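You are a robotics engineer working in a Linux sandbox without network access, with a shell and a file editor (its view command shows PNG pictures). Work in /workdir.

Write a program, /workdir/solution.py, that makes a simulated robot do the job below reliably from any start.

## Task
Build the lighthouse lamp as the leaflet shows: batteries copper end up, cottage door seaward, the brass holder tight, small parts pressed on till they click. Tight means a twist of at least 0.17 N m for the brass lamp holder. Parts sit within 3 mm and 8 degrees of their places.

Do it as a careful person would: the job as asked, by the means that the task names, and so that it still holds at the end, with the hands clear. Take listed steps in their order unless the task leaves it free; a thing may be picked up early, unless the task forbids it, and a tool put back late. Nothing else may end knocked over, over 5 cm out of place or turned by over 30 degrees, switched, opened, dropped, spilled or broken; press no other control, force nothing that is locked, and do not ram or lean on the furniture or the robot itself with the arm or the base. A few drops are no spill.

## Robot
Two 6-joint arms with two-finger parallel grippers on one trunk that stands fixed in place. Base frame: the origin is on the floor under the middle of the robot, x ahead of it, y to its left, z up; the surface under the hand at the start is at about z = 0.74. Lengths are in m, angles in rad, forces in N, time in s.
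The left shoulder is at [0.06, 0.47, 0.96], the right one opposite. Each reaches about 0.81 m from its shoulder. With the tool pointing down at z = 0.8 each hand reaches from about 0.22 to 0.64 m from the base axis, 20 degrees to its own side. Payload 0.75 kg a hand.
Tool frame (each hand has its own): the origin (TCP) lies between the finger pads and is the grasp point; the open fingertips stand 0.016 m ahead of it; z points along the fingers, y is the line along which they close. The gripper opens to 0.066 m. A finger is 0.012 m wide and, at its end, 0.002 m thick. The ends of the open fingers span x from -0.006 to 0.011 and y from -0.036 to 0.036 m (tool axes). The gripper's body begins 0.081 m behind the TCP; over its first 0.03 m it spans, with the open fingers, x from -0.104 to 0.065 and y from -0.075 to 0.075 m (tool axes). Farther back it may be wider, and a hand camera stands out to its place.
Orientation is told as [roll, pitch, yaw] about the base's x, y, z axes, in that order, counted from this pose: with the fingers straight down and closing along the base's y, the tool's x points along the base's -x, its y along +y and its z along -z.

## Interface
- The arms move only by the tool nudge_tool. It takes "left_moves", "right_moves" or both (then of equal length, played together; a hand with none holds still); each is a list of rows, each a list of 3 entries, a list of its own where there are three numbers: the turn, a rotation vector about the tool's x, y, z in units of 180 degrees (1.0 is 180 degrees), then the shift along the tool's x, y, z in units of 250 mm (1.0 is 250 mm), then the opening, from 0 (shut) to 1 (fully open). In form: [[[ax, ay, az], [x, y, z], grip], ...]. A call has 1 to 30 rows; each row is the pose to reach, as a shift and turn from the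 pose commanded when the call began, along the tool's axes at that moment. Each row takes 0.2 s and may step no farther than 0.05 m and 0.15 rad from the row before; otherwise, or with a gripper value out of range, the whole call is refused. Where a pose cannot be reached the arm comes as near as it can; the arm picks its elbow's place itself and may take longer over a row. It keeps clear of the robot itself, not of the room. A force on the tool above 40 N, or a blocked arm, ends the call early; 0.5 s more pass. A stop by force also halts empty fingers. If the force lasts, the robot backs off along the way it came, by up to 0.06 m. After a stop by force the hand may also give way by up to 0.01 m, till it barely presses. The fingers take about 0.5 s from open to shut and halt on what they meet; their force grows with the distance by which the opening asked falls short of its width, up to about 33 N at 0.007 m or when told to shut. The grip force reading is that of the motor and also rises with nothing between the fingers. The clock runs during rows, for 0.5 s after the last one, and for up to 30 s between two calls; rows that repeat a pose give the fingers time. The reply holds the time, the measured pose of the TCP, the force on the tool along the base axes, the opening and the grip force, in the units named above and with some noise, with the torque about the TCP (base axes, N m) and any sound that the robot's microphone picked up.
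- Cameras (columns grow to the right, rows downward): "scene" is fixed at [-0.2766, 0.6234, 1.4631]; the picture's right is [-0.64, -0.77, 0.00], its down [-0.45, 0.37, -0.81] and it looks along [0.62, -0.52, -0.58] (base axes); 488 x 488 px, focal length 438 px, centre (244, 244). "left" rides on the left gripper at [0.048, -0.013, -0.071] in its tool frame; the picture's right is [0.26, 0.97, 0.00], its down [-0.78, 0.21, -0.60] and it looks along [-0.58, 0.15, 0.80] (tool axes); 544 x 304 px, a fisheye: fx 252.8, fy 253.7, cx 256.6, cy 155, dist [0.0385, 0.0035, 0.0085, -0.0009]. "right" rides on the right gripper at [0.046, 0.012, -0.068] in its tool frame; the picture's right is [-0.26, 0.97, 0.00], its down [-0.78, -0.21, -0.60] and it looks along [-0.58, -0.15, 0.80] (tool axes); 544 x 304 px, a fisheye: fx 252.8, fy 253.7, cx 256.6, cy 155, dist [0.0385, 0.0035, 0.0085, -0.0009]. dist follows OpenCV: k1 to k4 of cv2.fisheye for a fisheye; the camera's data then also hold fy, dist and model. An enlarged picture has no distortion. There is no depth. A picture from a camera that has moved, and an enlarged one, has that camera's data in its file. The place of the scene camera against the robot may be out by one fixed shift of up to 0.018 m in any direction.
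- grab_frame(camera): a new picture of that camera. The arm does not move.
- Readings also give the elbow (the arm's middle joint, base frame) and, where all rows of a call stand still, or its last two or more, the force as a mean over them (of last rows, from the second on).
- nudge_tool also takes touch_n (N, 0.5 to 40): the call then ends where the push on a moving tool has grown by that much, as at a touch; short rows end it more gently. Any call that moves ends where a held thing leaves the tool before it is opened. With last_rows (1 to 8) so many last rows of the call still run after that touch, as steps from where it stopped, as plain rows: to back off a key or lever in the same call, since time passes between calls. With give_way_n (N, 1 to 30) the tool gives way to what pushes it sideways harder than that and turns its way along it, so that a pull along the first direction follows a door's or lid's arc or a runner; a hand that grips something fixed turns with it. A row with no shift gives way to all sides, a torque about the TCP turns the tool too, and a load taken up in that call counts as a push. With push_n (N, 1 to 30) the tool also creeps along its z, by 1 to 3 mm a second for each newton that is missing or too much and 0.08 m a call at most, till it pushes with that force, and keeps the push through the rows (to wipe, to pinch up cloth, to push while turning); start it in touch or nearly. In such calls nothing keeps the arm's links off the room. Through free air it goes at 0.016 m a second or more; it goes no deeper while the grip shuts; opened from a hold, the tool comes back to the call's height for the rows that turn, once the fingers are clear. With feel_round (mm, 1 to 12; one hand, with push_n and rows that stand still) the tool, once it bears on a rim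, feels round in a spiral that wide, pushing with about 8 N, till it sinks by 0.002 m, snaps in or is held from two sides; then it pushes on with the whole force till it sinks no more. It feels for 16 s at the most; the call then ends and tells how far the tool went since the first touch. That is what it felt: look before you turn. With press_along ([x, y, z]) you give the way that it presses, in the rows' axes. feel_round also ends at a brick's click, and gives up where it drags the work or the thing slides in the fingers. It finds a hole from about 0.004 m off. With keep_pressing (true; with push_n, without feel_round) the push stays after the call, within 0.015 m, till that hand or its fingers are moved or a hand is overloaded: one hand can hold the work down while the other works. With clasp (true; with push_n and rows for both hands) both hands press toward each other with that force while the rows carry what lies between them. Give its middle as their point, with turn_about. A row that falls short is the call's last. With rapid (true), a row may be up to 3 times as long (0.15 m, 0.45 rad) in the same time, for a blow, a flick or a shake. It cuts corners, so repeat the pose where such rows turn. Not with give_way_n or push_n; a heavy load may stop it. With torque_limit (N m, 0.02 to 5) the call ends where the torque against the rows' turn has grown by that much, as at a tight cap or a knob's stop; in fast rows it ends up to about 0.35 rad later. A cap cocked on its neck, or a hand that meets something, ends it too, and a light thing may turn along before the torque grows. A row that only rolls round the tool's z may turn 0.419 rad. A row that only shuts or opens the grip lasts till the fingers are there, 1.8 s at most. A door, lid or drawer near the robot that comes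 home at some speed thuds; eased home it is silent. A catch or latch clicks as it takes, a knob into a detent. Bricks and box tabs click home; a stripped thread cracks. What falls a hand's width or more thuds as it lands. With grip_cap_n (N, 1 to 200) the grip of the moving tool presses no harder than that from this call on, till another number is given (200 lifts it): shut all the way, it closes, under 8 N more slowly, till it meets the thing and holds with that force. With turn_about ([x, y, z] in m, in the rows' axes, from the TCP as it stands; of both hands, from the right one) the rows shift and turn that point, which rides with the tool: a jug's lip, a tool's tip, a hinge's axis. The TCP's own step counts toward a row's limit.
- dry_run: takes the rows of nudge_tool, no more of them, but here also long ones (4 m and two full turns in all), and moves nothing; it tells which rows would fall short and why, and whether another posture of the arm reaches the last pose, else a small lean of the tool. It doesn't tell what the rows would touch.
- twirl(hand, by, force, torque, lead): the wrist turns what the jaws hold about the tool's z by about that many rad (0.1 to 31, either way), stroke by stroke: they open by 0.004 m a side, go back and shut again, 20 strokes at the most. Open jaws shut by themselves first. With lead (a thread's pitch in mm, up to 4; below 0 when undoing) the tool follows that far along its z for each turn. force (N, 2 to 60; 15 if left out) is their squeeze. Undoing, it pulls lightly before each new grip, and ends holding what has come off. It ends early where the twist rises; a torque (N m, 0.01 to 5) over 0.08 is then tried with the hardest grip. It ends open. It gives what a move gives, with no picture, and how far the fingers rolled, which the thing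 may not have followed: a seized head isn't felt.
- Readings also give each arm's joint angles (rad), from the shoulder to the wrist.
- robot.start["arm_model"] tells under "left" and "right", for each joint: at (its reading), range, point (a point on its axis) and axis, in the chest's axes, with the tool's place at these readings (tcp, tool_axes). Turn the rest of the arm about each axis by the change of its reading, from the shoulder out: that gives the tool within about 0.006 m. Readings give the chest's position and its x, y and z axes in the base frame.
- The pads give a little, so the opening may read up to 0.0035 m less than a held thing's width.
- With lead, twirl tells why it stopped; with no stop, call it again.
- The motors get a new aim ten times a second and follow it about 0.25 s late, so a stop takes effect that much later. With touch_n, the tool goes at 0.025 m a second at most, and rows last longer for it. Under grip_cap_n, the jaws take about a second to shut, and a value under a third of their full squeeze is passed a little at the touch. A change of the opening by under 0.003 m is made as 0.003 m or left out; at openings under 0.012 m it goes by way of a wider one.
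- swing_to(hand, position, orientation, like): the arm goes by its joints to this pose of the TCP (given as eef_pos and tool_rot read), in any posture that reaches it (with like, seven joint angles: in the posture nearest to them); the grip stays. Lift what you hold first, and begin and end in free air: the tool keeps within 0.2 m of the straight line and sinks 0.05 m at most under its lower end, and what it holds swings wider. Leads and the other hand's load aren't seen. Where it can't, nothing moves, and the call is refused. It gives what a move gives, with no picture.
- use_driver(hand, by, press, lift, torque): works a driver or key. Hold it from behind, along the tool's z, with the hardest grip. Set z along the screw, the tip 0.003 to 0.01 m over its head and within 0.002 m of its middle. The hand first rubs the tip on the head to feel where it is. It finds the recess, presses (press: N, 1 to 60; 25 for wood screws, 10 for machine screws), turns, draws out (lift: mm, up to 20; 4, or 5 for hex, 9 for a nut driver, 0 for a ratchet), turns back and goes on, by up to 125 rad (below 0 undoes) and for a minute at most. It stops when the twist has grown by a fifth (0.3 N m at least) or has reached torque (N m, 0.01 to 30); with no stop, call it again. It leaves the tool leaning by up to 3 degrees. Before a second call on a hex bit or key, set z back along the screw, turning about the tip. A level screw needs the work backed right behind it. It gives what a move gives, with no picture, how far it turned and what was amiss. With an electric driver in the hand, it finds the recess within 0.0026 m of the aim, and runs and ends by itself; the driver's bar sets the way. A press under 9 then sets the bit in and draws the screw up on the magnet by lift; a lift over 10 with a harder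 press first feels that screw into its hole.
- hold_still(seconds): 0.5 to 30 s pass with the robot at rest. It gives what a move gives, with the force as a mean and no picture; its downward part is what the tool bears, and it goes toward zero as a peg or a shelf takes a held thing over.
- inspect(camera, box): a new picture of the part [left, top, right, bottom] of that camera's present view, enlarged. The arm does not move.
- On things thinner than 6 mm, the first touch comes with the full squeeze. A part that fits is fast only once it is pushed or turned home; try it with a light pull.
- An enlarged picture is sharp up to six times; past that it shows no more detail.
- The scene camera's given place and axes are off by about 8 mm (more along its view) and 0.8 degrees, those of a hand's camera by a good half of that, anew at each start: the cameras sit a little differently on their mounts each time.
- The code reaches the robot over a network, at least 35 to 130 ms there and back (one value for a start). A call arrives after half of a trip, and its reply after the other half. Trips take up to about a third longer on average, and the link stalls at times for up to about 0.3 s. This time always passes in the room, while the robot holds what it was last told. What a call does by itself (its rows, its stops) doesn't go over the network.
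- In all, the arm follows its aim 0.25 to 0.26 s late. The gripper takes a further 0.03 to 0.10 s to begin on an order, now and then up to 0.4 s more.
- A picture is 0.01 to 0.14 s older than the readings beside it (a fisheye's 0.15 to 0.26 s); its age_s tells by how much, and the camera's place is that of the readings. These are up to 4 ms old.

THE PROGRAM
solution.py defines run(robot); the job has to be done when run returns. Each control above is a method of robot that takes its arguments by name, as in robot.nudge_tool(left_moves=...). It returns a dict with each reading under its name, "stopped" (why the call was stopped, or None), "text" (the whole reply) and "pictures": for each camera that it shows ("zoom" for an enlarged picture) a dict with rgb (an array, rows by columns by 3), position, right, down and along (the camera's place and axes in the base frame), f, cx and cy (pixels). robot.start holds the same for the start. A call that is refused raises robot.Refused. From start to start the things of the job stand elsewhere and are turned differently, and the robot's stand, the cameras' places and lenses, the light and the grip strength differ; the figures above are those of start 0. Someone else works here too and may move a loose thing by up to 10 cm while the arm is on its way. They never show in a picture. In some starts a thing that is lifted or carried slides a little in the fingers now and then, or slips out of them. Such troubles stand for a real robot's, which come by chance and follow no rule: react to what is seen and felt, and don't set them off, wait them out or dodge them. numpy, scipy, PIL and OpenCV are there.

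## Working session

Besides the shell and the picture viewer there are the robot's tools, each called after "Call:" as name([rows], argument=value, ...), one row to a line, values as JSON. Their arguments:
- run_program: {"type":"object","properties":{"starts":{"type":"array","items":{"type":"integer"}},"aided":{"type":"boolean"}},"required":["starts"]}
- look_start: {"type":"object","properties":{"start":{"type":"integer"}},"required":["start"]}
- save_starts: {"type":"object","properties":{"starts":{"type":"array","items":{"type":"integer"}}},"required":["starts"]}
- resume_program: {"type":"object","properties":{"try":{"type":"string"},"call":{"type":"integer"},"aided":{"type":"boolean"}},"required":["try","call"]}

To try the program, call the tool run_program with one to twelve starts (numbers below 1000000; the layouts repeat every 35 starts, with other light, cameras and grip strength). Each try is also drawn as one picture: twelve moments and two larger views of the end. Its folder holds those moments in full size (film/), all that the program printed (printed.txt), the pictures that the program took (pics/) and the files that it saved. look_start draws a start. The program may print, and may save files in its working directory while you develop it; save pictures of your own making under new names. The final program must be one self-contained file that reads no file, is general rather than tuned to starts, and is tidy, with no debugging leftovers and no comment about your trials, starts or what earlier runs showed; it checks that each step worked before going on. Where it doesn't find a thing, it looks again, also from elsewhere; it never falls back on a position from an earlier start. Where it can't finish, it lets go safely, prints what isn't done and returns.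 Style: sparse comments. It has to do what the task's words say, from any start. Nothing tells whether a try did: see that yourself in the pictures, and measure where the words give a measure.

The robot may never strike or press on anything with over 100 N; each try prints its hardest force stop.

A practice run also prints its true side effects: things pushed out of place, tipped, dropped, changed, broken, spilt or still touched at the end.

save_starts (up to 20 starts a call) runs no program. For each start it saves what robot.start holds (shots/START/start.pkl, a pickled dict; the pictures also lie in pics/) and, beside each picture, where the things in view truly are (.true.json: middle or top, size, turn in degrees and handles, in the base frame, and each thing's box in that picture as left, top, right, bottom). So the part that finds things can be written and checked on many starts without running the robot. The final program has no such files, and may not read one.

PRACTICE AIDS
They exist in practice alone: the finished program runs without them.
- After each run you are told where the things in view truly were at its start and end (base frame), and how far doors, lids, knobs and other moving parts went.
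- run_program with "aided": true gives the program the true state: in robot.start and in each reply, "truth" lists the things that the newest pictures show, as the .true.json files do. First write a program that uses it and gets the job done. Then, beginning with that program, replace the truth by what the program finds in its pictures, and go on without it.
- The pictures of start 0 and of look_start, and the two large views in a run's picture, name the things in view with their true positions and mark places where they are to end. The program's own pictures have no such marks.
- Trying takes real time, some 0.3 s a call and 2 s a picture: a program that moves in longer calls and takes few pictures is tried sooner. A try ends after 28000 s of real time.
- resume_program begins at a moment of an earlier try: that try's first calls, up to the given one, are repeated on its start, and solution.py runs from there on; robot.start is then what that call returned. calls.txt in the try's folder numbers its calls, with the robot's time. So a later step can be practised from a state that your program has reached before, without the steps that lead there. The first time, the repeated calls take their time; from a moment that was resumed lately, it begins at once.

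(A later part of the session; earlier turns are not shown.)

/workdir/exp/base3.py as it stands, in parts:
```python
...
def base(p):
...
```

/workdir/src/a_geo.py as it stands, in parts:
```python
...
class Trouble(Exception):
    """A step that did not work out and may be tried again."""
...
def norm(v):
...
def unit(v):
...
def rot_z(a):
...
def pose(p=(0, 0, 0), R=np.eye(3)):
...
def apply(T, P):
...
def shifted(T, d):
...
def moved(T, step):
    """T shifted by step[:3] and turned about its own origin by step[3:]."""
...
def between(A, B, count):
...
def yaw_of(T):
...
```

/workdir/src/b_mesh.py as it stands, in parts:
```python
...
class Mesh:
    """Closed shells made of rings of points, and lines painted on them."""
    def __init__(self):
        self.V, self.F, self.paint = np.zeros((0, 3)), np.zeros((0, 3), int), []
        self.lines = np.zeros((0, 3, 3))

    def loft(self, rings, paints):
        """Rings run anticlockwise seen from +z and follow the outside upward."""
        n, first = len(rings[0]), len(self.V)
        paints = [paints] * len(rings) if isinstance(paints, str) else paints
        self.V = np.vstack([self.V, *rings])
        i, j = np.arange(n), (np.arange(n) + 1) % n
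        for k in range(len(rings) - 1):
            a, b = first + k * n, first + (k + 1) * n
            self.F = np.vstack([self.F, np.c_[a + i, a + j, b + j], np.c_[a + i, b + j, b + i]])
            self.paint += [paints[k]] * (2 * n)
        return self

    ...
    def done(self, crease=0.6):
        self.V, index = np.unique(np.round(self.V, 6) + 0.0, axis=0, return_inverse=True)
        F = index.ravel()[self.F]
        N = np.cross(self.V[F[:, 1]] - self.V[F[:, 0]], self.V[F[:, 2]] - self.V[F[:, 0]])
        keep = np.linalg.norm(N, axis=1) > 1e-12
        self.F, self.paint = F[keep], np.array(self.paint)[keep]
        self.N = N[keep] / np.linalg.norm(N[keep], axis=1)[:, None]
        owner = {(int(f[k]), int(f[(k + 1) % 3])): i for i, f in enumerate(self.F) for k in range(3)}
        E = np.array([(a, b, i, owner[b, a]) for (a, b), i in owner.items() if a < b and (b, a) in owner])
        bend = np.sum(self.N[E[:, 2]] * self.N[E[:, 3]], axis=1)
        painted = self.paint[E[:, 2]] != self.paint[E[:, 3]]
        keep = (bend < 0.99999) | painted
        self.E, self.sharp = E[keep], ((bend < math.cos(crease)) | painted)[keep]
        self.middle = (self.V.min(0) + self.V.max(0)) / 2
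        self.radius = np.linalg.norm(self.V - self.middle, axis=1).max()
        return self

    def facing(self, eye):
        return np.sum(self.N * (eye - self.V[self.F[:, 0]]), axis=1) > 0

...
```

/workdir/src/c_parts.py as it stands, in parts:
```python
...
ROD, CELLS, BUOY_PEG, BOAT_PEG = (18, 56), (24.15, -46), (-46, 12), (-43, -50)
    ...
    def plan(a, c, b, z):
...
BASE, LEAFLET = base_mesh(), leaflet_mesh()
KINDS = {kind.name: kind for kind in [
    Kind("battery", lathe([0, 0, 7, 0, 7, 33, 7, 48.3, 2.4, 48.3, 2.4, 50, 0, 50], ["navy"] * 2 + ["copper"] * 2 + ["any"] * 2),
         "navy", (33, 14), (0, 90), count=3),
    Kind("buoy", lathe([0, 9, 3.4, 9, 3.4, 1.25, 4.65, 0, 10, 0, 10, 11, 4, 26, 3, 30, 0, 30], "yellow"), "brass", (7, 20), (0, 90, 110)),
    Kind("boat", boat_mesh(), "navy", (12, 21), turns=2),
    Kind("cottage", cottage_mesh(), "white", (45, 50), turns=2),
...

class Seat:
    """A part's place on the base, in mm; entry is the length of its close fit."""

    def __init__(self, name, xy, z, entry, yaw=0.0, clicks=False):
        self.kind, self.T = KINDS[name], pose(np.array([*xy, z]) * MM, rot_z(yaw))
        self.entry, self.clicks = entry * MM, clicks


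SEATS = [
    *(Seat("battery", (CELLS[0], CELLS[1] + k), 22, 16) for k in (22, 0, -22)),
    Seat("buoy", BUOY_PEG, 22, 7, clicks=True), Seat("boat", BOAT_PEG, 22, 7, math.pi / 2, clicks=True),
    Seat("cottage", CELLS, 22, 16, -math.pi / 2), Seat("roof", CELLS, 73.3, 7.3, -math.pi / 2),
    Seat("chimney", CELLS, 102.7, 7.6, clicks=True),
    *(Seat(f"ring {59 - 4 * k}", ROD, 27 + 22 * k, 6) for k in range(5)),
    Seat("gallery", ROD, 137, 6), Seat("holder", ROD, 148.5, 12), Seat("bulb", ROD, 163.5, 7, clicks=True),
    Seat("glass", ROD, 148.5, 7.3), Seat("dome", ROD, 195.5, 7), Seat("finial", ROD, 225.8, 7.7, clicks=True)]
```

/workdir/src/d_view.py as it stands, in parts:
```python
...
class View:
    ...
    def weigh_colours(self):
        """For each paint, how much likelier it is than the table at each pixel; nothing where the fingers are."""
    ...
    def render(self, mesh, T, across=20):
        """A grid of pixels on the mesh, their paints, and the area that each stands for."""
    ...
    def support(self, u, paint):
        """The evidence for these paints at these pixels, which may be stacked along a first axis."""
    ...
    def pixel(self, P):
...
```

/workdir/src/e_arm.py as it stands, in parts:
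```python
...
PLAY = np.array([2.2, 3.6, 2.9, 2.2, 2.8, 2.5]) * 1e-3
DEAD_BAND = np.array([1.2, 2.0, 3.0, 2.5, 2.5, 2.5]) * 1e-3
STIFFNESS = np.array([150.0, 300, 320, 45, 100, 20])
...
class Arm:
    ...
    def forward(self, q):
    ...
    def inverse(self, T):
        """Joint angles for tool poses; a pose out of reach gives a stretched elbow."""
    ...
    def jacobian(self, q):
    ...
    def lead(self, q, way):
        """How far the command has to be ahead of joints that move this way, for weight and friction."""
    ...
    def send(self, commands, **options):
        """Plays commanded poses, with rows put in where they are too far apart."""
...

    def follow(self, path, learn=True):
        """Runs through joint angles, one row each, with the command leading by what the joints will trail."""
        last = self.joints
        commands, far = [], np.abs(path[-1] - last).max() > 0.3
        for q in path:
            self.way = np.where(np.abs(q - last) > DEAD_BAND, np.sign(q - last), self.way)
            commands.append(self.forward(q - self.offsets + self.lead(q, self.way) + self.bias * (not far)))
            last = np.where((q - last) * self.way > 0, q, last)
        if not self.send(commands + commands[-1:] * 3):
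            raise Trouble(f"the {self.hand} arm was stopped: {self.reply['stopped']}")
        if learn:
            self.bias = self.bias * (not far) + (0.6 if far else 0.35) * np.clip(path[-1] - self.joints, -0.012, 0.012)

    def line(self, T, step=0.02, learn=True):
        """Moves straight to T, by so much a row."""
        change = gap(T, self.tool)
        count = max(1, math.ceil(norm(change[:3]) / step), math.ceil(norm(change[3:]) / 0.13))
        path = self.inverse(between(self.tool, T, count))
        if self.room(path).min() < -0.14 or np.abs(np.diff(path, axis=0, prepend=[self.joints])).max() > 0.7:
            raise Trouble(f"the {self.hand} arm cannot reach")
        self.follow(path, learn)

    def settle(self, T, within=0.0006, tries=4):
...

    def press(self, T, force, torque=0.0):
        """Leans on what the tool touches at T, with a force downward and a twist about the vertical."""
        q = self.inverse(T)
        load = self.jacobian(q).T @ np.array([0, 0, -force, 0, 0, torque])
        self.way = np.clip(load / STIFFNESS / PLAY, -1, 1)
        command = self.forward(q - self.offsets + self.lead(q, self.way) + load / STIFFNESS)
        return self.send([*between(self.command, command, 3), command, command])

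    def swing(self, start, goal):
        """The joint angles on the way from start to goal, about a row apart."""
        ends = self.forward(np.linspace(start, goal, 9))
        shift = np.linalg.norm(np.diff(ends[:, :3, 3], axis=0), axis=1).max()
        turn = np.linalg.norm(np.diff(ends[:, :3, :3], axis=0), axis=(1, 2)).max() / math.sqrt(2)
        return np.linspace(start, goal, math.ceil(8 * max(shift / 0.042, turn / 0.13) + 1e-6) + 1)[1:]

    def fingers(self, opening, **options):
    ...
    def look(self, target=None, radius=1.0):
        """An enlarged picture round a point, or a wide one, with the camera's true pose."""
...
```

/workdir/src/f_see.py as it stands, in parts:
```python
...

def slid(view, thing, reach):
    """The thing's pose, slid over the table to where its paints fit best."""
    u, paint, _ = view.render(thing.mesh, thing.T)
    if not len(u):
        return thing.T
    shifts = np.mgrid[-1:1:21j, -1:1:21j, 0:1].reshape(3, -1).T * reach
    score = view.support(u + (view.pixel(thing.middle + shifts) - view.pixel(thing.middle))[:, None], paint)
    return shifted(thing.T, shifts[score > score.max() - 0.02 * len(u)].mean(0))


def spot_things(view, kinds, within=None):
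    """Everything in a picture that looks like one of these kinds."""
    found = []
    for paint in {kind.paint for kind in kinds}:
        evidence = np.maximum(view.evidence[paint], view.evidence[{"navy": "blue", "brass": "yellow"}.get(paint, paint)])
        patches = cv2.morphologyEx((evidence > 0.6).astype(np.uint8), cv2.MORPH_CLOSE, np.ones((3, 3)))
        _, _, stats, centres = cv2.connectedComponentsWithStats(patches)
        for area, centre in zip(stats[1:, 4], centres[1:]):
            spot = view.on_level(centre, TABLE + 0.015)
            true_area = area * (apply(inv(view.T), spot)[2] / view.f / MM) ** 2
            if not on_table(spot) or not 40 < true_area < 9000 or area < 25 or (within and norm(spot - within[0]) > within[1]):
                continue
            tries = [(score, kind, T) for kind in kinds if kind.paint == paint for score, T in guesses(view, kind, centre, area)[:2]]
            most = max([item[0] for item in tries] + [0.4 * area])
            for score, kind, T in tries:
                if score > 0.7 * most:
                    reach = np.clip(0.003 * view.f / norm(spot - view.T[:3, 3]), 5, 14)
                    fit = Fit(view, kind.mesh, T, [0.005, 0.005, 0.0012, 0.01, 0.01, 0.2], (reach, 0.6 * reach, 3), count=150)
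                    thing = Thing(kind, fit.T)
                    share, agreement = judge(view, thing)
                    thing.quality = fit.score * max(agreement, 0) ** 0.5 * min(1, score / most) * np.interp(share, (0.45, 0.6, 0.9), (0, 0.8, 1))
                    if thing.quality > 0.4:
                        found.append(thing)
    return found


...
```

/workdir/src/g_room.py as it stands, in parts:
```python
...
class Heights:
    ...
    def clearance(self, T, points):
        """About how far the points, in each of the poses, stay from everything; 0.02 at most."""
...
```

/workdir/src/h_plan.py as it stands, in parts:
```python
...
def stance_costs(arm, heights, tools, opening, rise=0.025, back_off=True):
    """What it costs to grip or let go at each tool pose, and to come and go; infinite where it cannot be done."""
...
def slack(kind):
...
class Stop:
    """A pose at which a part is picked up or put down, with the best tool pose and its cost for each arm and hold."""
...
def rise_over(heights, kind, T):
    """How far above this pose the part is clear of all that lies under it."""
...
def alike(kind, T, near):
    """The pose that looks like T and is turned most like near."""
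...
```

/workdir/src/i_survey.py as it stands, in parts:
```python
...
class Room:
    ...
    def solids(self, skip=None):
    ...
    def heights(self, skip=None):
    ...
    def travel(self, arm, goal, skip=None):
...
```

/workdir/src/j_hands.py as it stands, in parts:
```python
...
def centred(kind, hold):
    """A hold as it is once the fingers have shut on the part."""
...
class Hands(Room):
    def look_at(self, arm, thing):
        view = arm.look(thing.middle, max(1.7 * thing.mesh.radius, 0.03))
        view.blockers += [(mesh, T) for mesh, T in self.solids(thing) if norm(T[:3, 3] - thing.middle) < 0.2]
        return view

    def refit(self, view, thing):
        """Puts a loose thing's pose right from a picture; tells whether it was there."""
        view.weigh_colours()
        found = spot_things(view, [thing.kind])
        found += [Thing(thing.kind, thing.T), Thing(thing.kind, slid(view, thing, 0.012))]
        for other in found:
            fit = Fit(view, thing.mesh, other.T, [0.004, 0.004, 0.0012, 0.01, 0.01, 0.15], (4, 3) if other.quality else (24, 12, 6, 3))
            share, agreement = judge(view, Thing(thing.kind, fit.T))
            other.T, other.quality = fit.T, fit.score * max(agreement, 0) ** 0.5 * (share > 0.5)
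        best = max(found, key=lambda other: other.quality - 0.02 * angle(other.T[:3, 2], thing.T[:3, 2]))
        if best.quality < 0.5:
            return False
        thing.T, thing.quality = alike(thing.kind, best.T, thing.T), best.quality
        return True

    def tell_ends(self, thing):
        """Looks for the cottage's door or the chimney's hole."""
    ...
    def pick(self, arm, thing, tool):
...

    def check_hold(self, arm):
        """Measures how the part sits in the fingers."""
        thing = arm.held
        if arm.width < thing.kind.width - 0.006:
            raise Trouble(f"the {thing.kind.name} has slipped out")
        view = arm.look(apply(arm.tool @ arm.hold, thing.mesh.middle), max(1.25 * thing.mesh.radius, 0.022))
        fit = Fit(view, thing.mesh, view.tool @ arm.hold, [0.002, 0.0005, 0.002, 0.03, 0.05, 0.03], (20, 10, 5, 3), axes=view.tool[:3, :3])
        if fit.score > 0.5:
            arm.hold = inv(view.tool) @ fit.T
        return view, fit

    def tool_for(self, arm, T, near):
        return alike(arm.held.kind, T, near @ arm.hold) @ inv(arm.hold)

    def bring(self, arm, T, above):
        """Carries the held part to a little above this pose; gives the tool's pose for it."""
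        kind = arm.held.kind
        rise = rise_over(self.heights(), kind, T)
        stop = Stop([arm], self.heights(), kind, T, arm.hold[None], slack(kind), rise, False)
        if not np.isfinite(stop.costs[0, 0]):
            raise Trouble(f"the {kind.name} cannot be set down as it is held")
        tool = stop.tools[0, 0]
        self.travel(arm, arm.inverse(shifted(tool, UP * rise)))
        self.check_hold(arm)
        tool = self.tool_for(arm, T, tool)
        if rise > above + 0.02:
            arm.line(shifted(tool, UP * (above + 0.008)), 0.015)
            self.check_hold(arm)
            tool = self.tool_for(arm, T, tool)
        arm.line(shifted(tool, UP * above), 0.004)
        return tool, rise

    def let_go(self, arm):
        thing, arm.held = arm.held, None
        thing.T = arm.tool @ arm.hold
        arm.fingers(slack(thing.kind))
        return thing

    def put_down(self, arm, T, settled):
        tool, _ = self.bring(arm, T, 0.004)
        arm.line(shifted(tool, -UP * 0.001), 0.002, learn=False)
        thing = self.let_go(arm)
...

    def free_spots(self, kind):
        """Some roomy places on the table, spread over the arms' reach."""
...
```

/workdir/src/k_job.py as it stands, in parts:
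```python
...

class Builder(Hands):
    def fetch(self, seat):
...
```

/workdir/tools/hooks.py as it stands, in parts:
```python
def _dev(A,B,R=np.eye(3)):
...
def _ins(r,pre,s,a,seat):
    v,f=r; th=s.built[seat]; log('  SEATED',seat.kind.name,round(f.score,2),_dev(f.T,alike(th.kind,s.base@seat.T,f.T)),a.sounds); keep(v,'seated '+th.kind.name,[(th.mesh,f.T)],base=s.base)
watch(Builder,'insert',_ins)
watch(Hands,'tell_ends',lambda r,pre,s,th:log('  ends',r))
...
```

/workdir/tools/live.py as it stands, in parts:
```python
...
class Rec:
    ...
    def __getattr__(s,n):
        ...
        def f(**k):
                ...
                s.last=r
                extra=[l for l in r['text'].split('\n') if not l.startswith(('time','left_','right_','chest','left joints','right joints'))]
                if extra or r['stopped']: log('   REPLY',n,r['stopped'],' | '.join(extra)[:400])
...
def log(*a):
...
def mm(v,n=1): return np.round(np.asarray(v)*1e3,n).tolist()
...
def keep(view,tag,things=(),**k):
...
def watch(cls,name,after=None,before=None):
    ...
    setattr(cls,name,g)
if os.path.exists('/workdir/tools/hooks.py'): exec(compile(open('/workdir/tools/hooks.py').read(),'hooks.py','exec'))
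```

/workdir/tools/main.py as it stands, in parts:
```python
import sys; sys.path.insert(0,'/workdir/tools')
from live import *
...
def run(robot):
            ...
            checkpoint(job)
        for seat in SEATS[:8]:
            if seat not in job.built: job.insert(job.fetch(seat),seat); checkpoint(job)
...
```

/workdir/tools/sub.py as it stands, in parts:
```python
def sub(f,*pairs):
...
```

View /workdir/v/g.png

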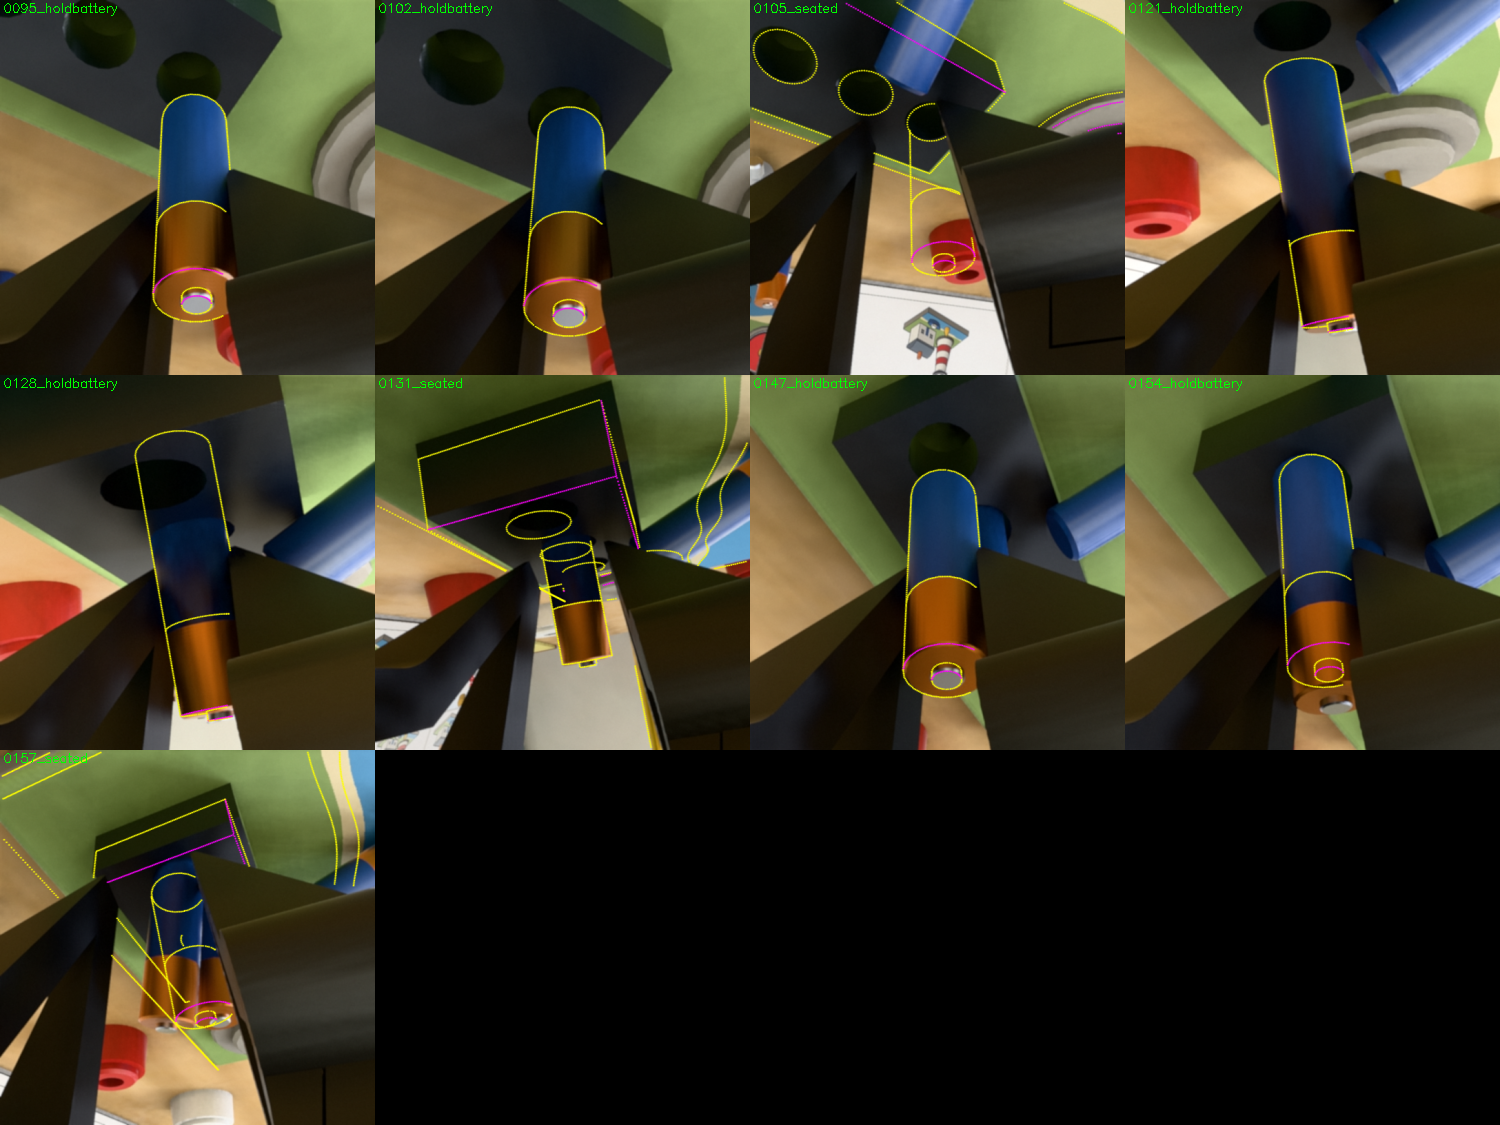

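```bash
cd /workdir; cat > /tmp/e.py <<'E'
import sys; sys.path.insert(0,'/workdir/tools')
from sub import sub
sub('c_parts.py',('class Seat:',None),'''class Seat:
    """A part's place on the base, in mm, and the kind that carries it there. entry is the length of its close fit.
    A fit without a lead-in is started at a slant: above 0 for a plug, below 0 for a sleeve."""

    def __init__(self, name, xy, z, entry, on=None, yaw=0.0, slant=0.0, clicks=False):
        self.kind, self.T = KINDS[name], pose(np.array([*xy, z]) * MM, rot_z(yaw))
        self.entry, self.on, self.slant, self.clicks = entry * MM, on, slant, clicks


SEATS = [
    *(Seat("battery", (CELLS[0], CELLS[1] + k), 22, 16, slant=0.14) for k in (22, 0, -22)),
    Seat("buoy", BUOY_PEG, 22, 7, clicks=True),
    Seat("boat", BOAT_PEG, 22, 7, yaw=math.pi / 2, clicks=True),
    Seat("cottage", CELLS, 22, 16, yaw=-math.pi / 2, slant=-0.06),
    Seat("roof", CELLS, 73.3, 7.3, "cottage", yaw=-math.pi / 2, slant=0.06),
    Seat("chimney", CELLS, 102.7, 7.6, "roof", clicks=True),
    *(Seat(f"ring {59 - 4 * k}", ROD, 27 + 22 * k, 6, f"ring {63 - 4 * k}") for k in range(5)),
    Seat("gallery", ROD, 137, 6, "ring 43"),
    Seat("holder", ROD, 148.5, 12),
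    Seat("bulb", ROD, 163.5, 7, "holder", clicks=True),
    Seat("glass", ROD, 148.5, 7.3, "gallery"),
    Seat("dome", ROD, 195.5, 7, "glass", slant=0.08),
    Seat("finial", ROD, 225.8, 7.7, "dome", clicks=True)]
''')
sub('e_arm.py',('    def follow(self','    def line('),'''    def give(self, q, force, torque=0.0):
        """How far the joints yield to a force downward and a twist about the vertical."""
        return self.jacobian(q).T @ np.array([0, 0, -force, 0, 0, torque]) / STIFFNESS

    def follow(self, path, learn=True, force=0.0):
        """Runs through joint angles, one row each, with the command leading by what the joints will trail."""
        last, push = self.joints, self.give(path[-1], force)
        commands, far = [], np.abs(path[-1] - last).max() > 0.3
        for q in path + push:
            self.way = np.where(np.abs(q - last) > DEAD_BAND, np.sign(q - last), self.way)
            commands.append(self.forward(q - self.offsets + self.lead(q, self.way) + self.bias * (not far)))
            last = np.where((q - last) * self.way > 0, q, last)
        if not self.send(commands + commands[-1:] * 3):
            raise Trouble(f"the {self.hand} arm was stopped: {self.reply['stopped']}")
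        if learn and not force:
            self.bias = self.bias * (not far) + (0.6 if far else 0.35) * np.clip(path[-1] - self.joints, -0.012, 0.012)

''','''    def line(self, T, step=0.02, learn=True):''','''    def line(self, T, step=0.02, learn=True, force=0.0):''',
'''        self.follow(path, learn)
''','''        self.follow(path, learn, force)
''',('    def press(','    def swing('),'''    def press(self, T, force, torque=0.0):
        """Leans on what the tool touches at T."""
        q = self.inverse(T)
        push = self.give(q, force, torque)
        self.way = np.clip(push / PLAY, -1, 1)
        command = self.forward(q - self.offsets + self.lead(q, self.way) + push)
        return self.send([*between(self.command, command, 3), command, command])

''')
sub('f_see.py',('def slid(','def spot_things('),'''def slid(view, mesh, T, reach, plane=np.eye(3)[:2]):
    """The pose, slid in a plane to where the mesh's paints fit best, and the evidence for it there."""
    u, paint, each = view.render(mesh, T)
    if not len(u):
        return T, 0.0
    middle, shifts = apply(T, mesh.middle), np.mgrid[-1:1:21j, -1:1:21j].reshape(2, -1).T @ plane * reach
    score = view.support(u + (view.pixel(middle + shifts) - view.pixel(middle))[:, None], paint)
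    return shifted(T, shifts[score >= score.max() - 0.02 * len(u)].mean(0)), score.max() * each


''')
sub('j_hands.py','slid(view, thing, 0.012))','slid(view, thing.mesh, thing.T, 0.012)[0])',
('    def look_at(','    def refit('),'''    def look_at(self, arm, thing, zoom=1.7):
        view = arm.look(thing.middle, max(zoom * thing.mesh.radius, 0.018 * zoom))
        view.blockers += [(mesh, T) for mesh, T in self.solids(thing) if norm(T[:3, 3] - thing.middle) < 0.25]
        return view

''',('    def check_hold(','    def tool_for('),'''    def check_hold(self, arm):
        """Measures how the part sits in the fingers."""
        thing, kind = arm.held, arm.held.kind
        if arm.width < kind.width - 0.006:
            raise Trouble(f"the {kind.name} has slipped out")
        thing.T = arm.tool @ centred(kind, arm.hold)
        view, axes = self.look_at(arm, thing, 1.4), arm.tool[:3, :3]

        def fit_from(T):
            return Fit(view, thing.mesh, T, [0.002, 0.0005, 0.002, 0.015, 0.04, 0.015], (14, 7, 4, 3), axes=axes)

        fit = fit_from(thing.T)
        if fit.score < 0.72:
            view.weigh_colours()
            grip = thing.T @ pose(kind.grip)
            starts = [slid(view, thing.mesh, moved(grip, np.r_[0, 0, 0, pitch * axes[:, 1]]) @ pose(-kind.grip), 0.012, axes.T[::2])
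                      for pitch in np.linspace(-0.6, 0.6, 13)]
            starts = [T for T, _ in sorted(starts, key=lambda start: -start[1])[:4]]
            starts += [shifted(thing.T, UP * up) for up in (-0.003, 0.003, 0.006)]
            fit = max([fit, *map(fit_from, starts)], key=lambda other: other.score + 0.06 * (other is fit))
        if fit.score > 0.45:
            thing.T, arm.hold = fit.T, inv(view.tool) @ fit.T
        return view, fit

''',('    def bring(','    def let_go('),'''    def bring(self, arm, T):
        """Carries the held part to where it is clear above this pose; gives the tool's pose for setting it down."""
        kind = arm.held.kind
        rise = rise_over(self.heights(), kind, T)
        stop = Stop([arm], self.heights(), kind, T, arm.hold[None], slack(kind), rise, False)
        if not np.isfinite(stop.costs[0, 0]):
            raise Trouble(f"the {kind.name} cannot be set down as it is held")
        self.travel(arm, arm.inverse(shifted(stop.tools[0, 0], UP * rise)))
        self.check_hold(arm)
        return self.tool_for(arm, T, stop.tools[0, 0]), rise

''','''        tool, _ = self.bring(arm, T, 0.004)
''','''        tool, _ = self.bring(arm, T)
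        arm.line(shifted(tool, UP * 0.005), 0.006)
''')
sub('b_mesh.py','''    def facing(self''','''    @staticmethod
    def joined(solids):
        mesh = Mesh()
        mesh.E, mesh.N, mesh.sharp = np.zeros((0, 4), int), np.zeros((0, 3)), np.zeros(0, bool)
        for part, T in solids:
            mesh.E = np.vstack([mesh.E, part.E + np.repeat([len(mesh.V), len(mesh.F)], 2)])
            mesh.F, mesh.V = np.vstack([mesh.F, part.F + len(mesh.V)]), np.vstack([mesh.V, apply(T, part.V)])
            mesh.N, mesh.sharp, mesh.paint = np.vstack([mesh.N, part.N @ T[:3, :3].T]), np.r_[mesh.sharp, part.sharp], np.r_[mesh.paint, part.paint]
            mesh.lines = np.vstack([mesh.lines, part.lines @ T[:3, :3].T + np.outer((1, 1, 0), T[:3, 3])])
        return mesh.measured()

    def measured(self):
        self.middle = (self.V.min(0) + self.V.max(0)) / 2
        self.radius = np.linalg.norm(self.V - self.middle, axis=1).max()
        return self

    def facing(self''','''[keep]
        self.middle = (self.V.min(0) + self.V.max(0)) / 2
        self.radius = np.linalg.norm(self.V - self.middle, axis=1).max()
        return self
''','''[keep]
        return self.measured()
''','''np.zeros((0, 3), int), []''','''np.zeros((0, 3), int), np.zeros(0, str)''','''self.paint += [paints[k]] * (2 * n)''','''self.paint = np.r_[self.paint, np.full(2 * n, paints[k])]''','np.array(self.paint)[keep]','self.paint[keep]')
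sub('k_job.py',('class Builder',None),'''def levelled(T, nominal):
    """The nominal pose with the place and the turn about the vertical that T has."""
    return pose([*T[:2, 3], nominal[2, 3]], rot_z(yaw_of(T)))


class Builder(Hands):
    def carrier(self, seat):
        return next((other for other in self.built if other.kind.name == seat.on), None)

    def goal(self, seat):
        under = self.carrier(seat)
        return self.built[under].T @ inv(under.T) @ seat.T if under else self.base @ seat.T

    def shift_base(self, T):
        change = levelled(T, self.base) @ inv(self.base)
        self.base = change @ self.base
        for thing in self.built.values():
            thing.T = change @ thing.T

    def track_base(self, view, spread, reaches):
        """Fits the base with all that is built on it to a picture."""
        lamp = Mesh.joined([(BASE, np.eye(4))] + [(thing.mesh, inv(self.base) @ thing.T) for thing in self.built.values()])
        view.blockers = view.blockers[:1] + [(thing.mesh, thing.T) for thing in [view.arm.held, *self.loose] if thing]
        fit = Fit(view, lamp, self.base, [spread, spread, 0.0004, 0.002, 0.002, 8 * spread], reaches)
        if fit.score > 0.55 and fit.count > 50:
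            self.shift_base(fit.T)
        return fit

    def fetch(self, seat):
        """Gets a part for this seat into a hand that can bring it there."""
        goal = self.goal(seat)
        thing = min((thing for thing in self.loose if thing.kind is seat.kind), key=lambda thing: norm(thing.middle - goal[:3, 3]))
        for _ in range(6):
            if not thing.ends_known:
                self.tell_ends(thing)
            arm, tool, halt = plan(self.arms, self.heights(thing), thing, goal, lambda: self.free_spots(seat.kind))
            self.pick(arm, thing, tool)
            if halt is None:
                return arm
            self.put_down(arm, halt.T, halt.settled.T)
        raise Trouble(f"the {seat.kind.name} does not come into a good grip")

    def take_aim(self, arm, seat, tool):
        """Measures the held part and what is to carry it in one picture; gives the tool's pose for the seat."""
        view, _ = self.check_hold(arm)
        self.track_base(view, 0.001, (12, 6, 3, 3))
        under = self.carrier(seat)
        if under:
            thing = self.built[under]
            view.blockers += [(other.mesh, other.T) for other in self.built.values() if other is not thing]
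            fit = Fit(view, thing.mesh, thing.T, [0.0007, 0.0007, 0.0004, 0.003, 0.003, 0.01], (8, 4, 3))
            if fit.score > 0.55 and fit.count > 40:
                thing.T = levelled(fit.T, thing.T)
        return self.tool_for(arm, self.goal(seat), tool)

    def slides(self, arm, seat, tool):
        """The level directions in which a slanted part may be slid into its fit, the roomiest first."""
        goal, size = self.goal(seat), seat.kind.size
        ways = rot_z(np.arange(8) * math.pi / 4)[:, 0]
        if seat.kind.turns:
            ways = np.array([goal[:3, :3] @ unit([i / size[0], j / size[1], 0]) for i in (1, -1) for j in (1, -1)])
        tools = np.array([slanted(tool, goal[:3, 3], way, seat.slant, -0.003, seat.entry) for way in ways])
        top = seat.kind.mesh.V[seat.kind.mesh.V[:, 2] > 0.6 * size[2]]
        costs = stance_costs(arm, self.heights(), tools, seat.kind.width, 0.01, False)
        costs += 0.01 / np.maximum(self.heights().clearance(tools, apply(arm.hold, top)), 0.001)
        return ways[np.argsort(costs)[:np.isfinite(costs).sum()]]

    def enter(self, arm, seat, tool, attempt):
        """One try at starting the part into its fit. A slanted part dips its low edge in and is slid up against it."""
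        foot = self.goal(seat)[:3, 3]
        ways = self.slides(arm, seat, tool)[:4] if seat.slant else []
        if len(ways):
            way, dip = ways[attempt % len(ways)], abs(seat.slant) * seat.kind.size[0]
            for _ in range(3):
                hover = slanted(tool, foot, way, seat.slant, -0.0025, seat.entry + dip + 0.002)
                arm.line(hover, 0.004)
                if norm((arm.tool - hover)[:2, 3]) < 0.0012:
                    break
            steps = ((1, -2.5, 1.5), (1, -2.5, 0), (1, -2, -0.5), (1, -1, -0.7), (1, 0, -0.9), (1, 1, -1.1), (1, 2, -1.3), (1, 2.5, -1.6),
                     (1, 2.5, -2), (0.9, 1.5, -2.5), (0.6, 1, -3), (0.3, 0.5, -3.5), (0, 0, -4))
            path = [slanted(tool, foot, way, seat.slant * part, along * MM, seat.entry + up * MM) for part, along, up in steps]
            arm.follow(arm.inverse(np.array(path)), force=1.5)
        else:
            aim = shifted(tool, rot_z(2.4 * attempt)[0] * 0.0005 * math.sqrt(attempt))
            for up in (0.003, 0.0025, 0.002, 0.0015):
                arm.line(shifted(aim, UP * (seat.entry + up)), 0.004)
                if norm((arm.tool - aim)[:2, 3]) < 0.0008:
                    break
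            arm.line(shifted(aim, UP * (seat.entry - 0.004)), 0.0015, force=1.5)
        return arm.tool[2, 3] - tool[2, 3] < seat.entry - (0.001 if seat.clicks else 0.0022)

    def push_home(self, arm, seat, tool):
        """Lowers a part that is in its fit and presses it; gives how high it stays."""
        tool = pose([*arm.tool[:2, 3], tool[2, 3]], tool[:3, :3])
        while arm.tool[2, 3] - tool[2, 3] > 0.005:
            before = arm.tool[2, 3]
            arm.line(shifted(tool, UP * (before - tool[2, 3] - 0.005)), 0.002, force=1.5)
            if before - arm.tool[2, 3] < 0.002:
                break
        for force in (6, 12, 18, 24, 30) if seat.clicks else (4, 8):
            arm.press(shifted(tool, UP * (arm.tool[2, 3] - tool[2, 3])), force)
            if "click" in arm.sounds:
                break
        arm.press(arm.tool, 1)
        self.check_hold(arm)
        return arm.held.T[2, 3] - self.goal(seat)[2, 3]

    def insert(self, arm, seat):
        tool, rise = self.bring(arm, self.goal(seat))
        self.track_base(arm.look(self.base[:3, 3], 1.0), 0.004, (16, 8, 4, 3))
        tool, arm.sounds = self.tool_for(arm, self.goal(seat), tool), []
        if rise > seat.entry + 0.03:
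            arm.line(shifted(tool, UP * (rise - 0.006)), 0.006)
        for attempt in range(8):
            arm.line(shifted(tool, UP * (seat.entry + 0.012)), 0.012)
            tool = self.take_aim(arm, seat, tool)
            if self.enter(arm, seat, tool, attempt) and self.push_home(arm, seat, tool) < 0.0025:
                break
        else:
            raise Trouble(f"the {seat.kind.name} does not go in")
        return self.leave(arm, seat, rise)

    def leave(self, arm, seat, rise):
        tool = arm.tool
        self.built[seat] = thing = self.let_go(arm)
        view = self.look_at(arm, thing)
        fit = Fit(view, thing.mesh, thing.T, [0.002] * 3 + [0.02] * 3, (16, 8, 4, 3))
        thing.T = levelled(alike(thing.kind, fit.T, self.goal(seat)), self.goal(seat))
        arm.line(shifted(tool, UP * rise), 0.015)
        return view, fit
''','''def levelled(''','''def slanted(tool, foot, way, slant, along, up):
    """The tool's pose when the part in it leans toward a level direction about its foot, and is shifted that way and up."""
    return pose(foot + way * along + UP * up, rot(np.cross(UP, way) * slant)) @ shifted(tool, -foot)


def levelled(''')
sub('/workdir/tools/hooks.py',"watch(Builder,'insert',_ins)","""watch(Builder,'leave',lambda r,pre,s,a,seat,rise:_ins(r,pre,s,a,seat))
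def _track(r,pre,s,v,*a): log('  base',round(r.score,2),r.count,_dev(r.T,pre)); a[0]>.002 and keep(v,'site',[(BASE,s.base)]+[(t.mesh,t.T) for t in s.built.values()],base=s.base)
watch(Builder,'track_base',_track,lambda s,*a:s.base)
watch(Builder,'enter',lambda r,pre,s,a,seat,tool,k:log('  ENTER',k,r,_dev(a.tool@a.hold,tool@a.hold),a.force.round().tolist()))
watch(Builder,'push_home',lambda r,pre,s,a,seat,tool:log('  HOME',mm(r),a.sounds))""")
sub('/workdir/tools/main.py','SEATS[:8]','SEATS[:14]')
sub('/workdir/tools/live.py',"'left joints','right joints'))]","'left joints','right joints')) and 'joints allow' not in l]")
E
python3 /tmp/e.py; cp tools/main.py solution.py; python3 -c "
import sys; sys.path.insert(0,'tools')
from live import *
m=Mesh.joined([(BASE,np.eye(4))]+[(s.kind.mesh,s.T) for s in SEATS]); print(len(m.F),m.paint[:3],m.paint.dtype)"
```

```text
6912 ['sand' 'sand' 'sand'] <U6
```

Call:
resume_program(try="018_start5", call=82)

```text
start 5: the program ran to its end; ended at 505 s after 210 calls; force stops 1, the hardest at 40 N; side effects: none; picture: runs/020_start5/film.png
truly, at the start (base frame, m): tower ring middle [0.578, 0.216, 0.754], turned -131.0 degrees; tower ring middle [0.378, 0.156, 0.754], turned -157.0 degrees; tower ring middle [0.583, 0.453, 0.754], turned 66.0 degrees; tower ring middle [0.587, 0.07, 0.754], turned 157.0 degrees; tower ring middle [0.41, 0.391, 0.754], turned -137.0 degrees; night light battery middle [0.609, -0.176, 0.765], turned 6.0 degrees; night light battery middle [0.624, -0.037, 0.765], turned -112.0 degrees; night light battery middle [0.491, -0.137, 0.765], turned 5.0 degrees; lighthouse gallery middle [0.419, 0.28, 0.749], turned -107.0 degrees; lantern glass middle [0.577, 0.358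, 0.767], turned 84.0 degrees; lantern dome middle [0.279, 0.259, 0.759], turned -160.0 degrees; toy cottage middle [0.312, -0.139, 0.769], turned 87.0 degrees; cottage roof middle [0.534, -0.438, 0.758], turned 163.0 degrees; brass lamp holder middle [0.356, -0.051, 0.751], turned 97.0 degrees; night light bulb middle [0.578, -0.062, 0.748], turned 15.0 degrees; brass finial middle [0.25, 0.052, 0.747], turned 131.0 degrees
truly, at the end (base frame, m): tower ring middle [0.578, 0.216, 0.754], turned -131.0 degrees; tower ring middle [0.378, 0.156, 0.754], turned -157.0 degrees; tower ring middle [0.583, 0.453, 0.754], turned 66.0 degrees; tower ring middle [0.587, 0.07, 0.754], turned 157.0 degrees; tower ring middle [0.41, 0.391, 0.754], turned -137.0 degrees; night light battery middle [0.483, -0.069, 0.787], turned 79.0 degrees; night light battery middle [0.483, -0.047, 0.787], turned -55.0 degrees; night light battery middle [0.483, -0.025, 0.787], turned -31.0 degrees; lighthouse gallery middle [0.419, 0.28, 0.749], turned -107.0 degrees; lantern glass middle [0.577, 0.358, 0.767], turned 84.0 degrees; lantern dome middle [0.279, 0.259, 0.759], turned -160.0 degrees; toy cottage middle [0.483, -0.047, 0.791], turned -90.0 degrees; cottage roof middle [0.596, -0.481, 0.758], turned 162.0 degrees; brass lamp holder middle [0.356, -0.051, 0.751], turned 97.0 degrees; night light bulb middle [0.578, -0.062, 0.748], turned 15.0 degrees; brass finial middle [0.25, 0.052, 0.747], turned 131.0 degrees
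```

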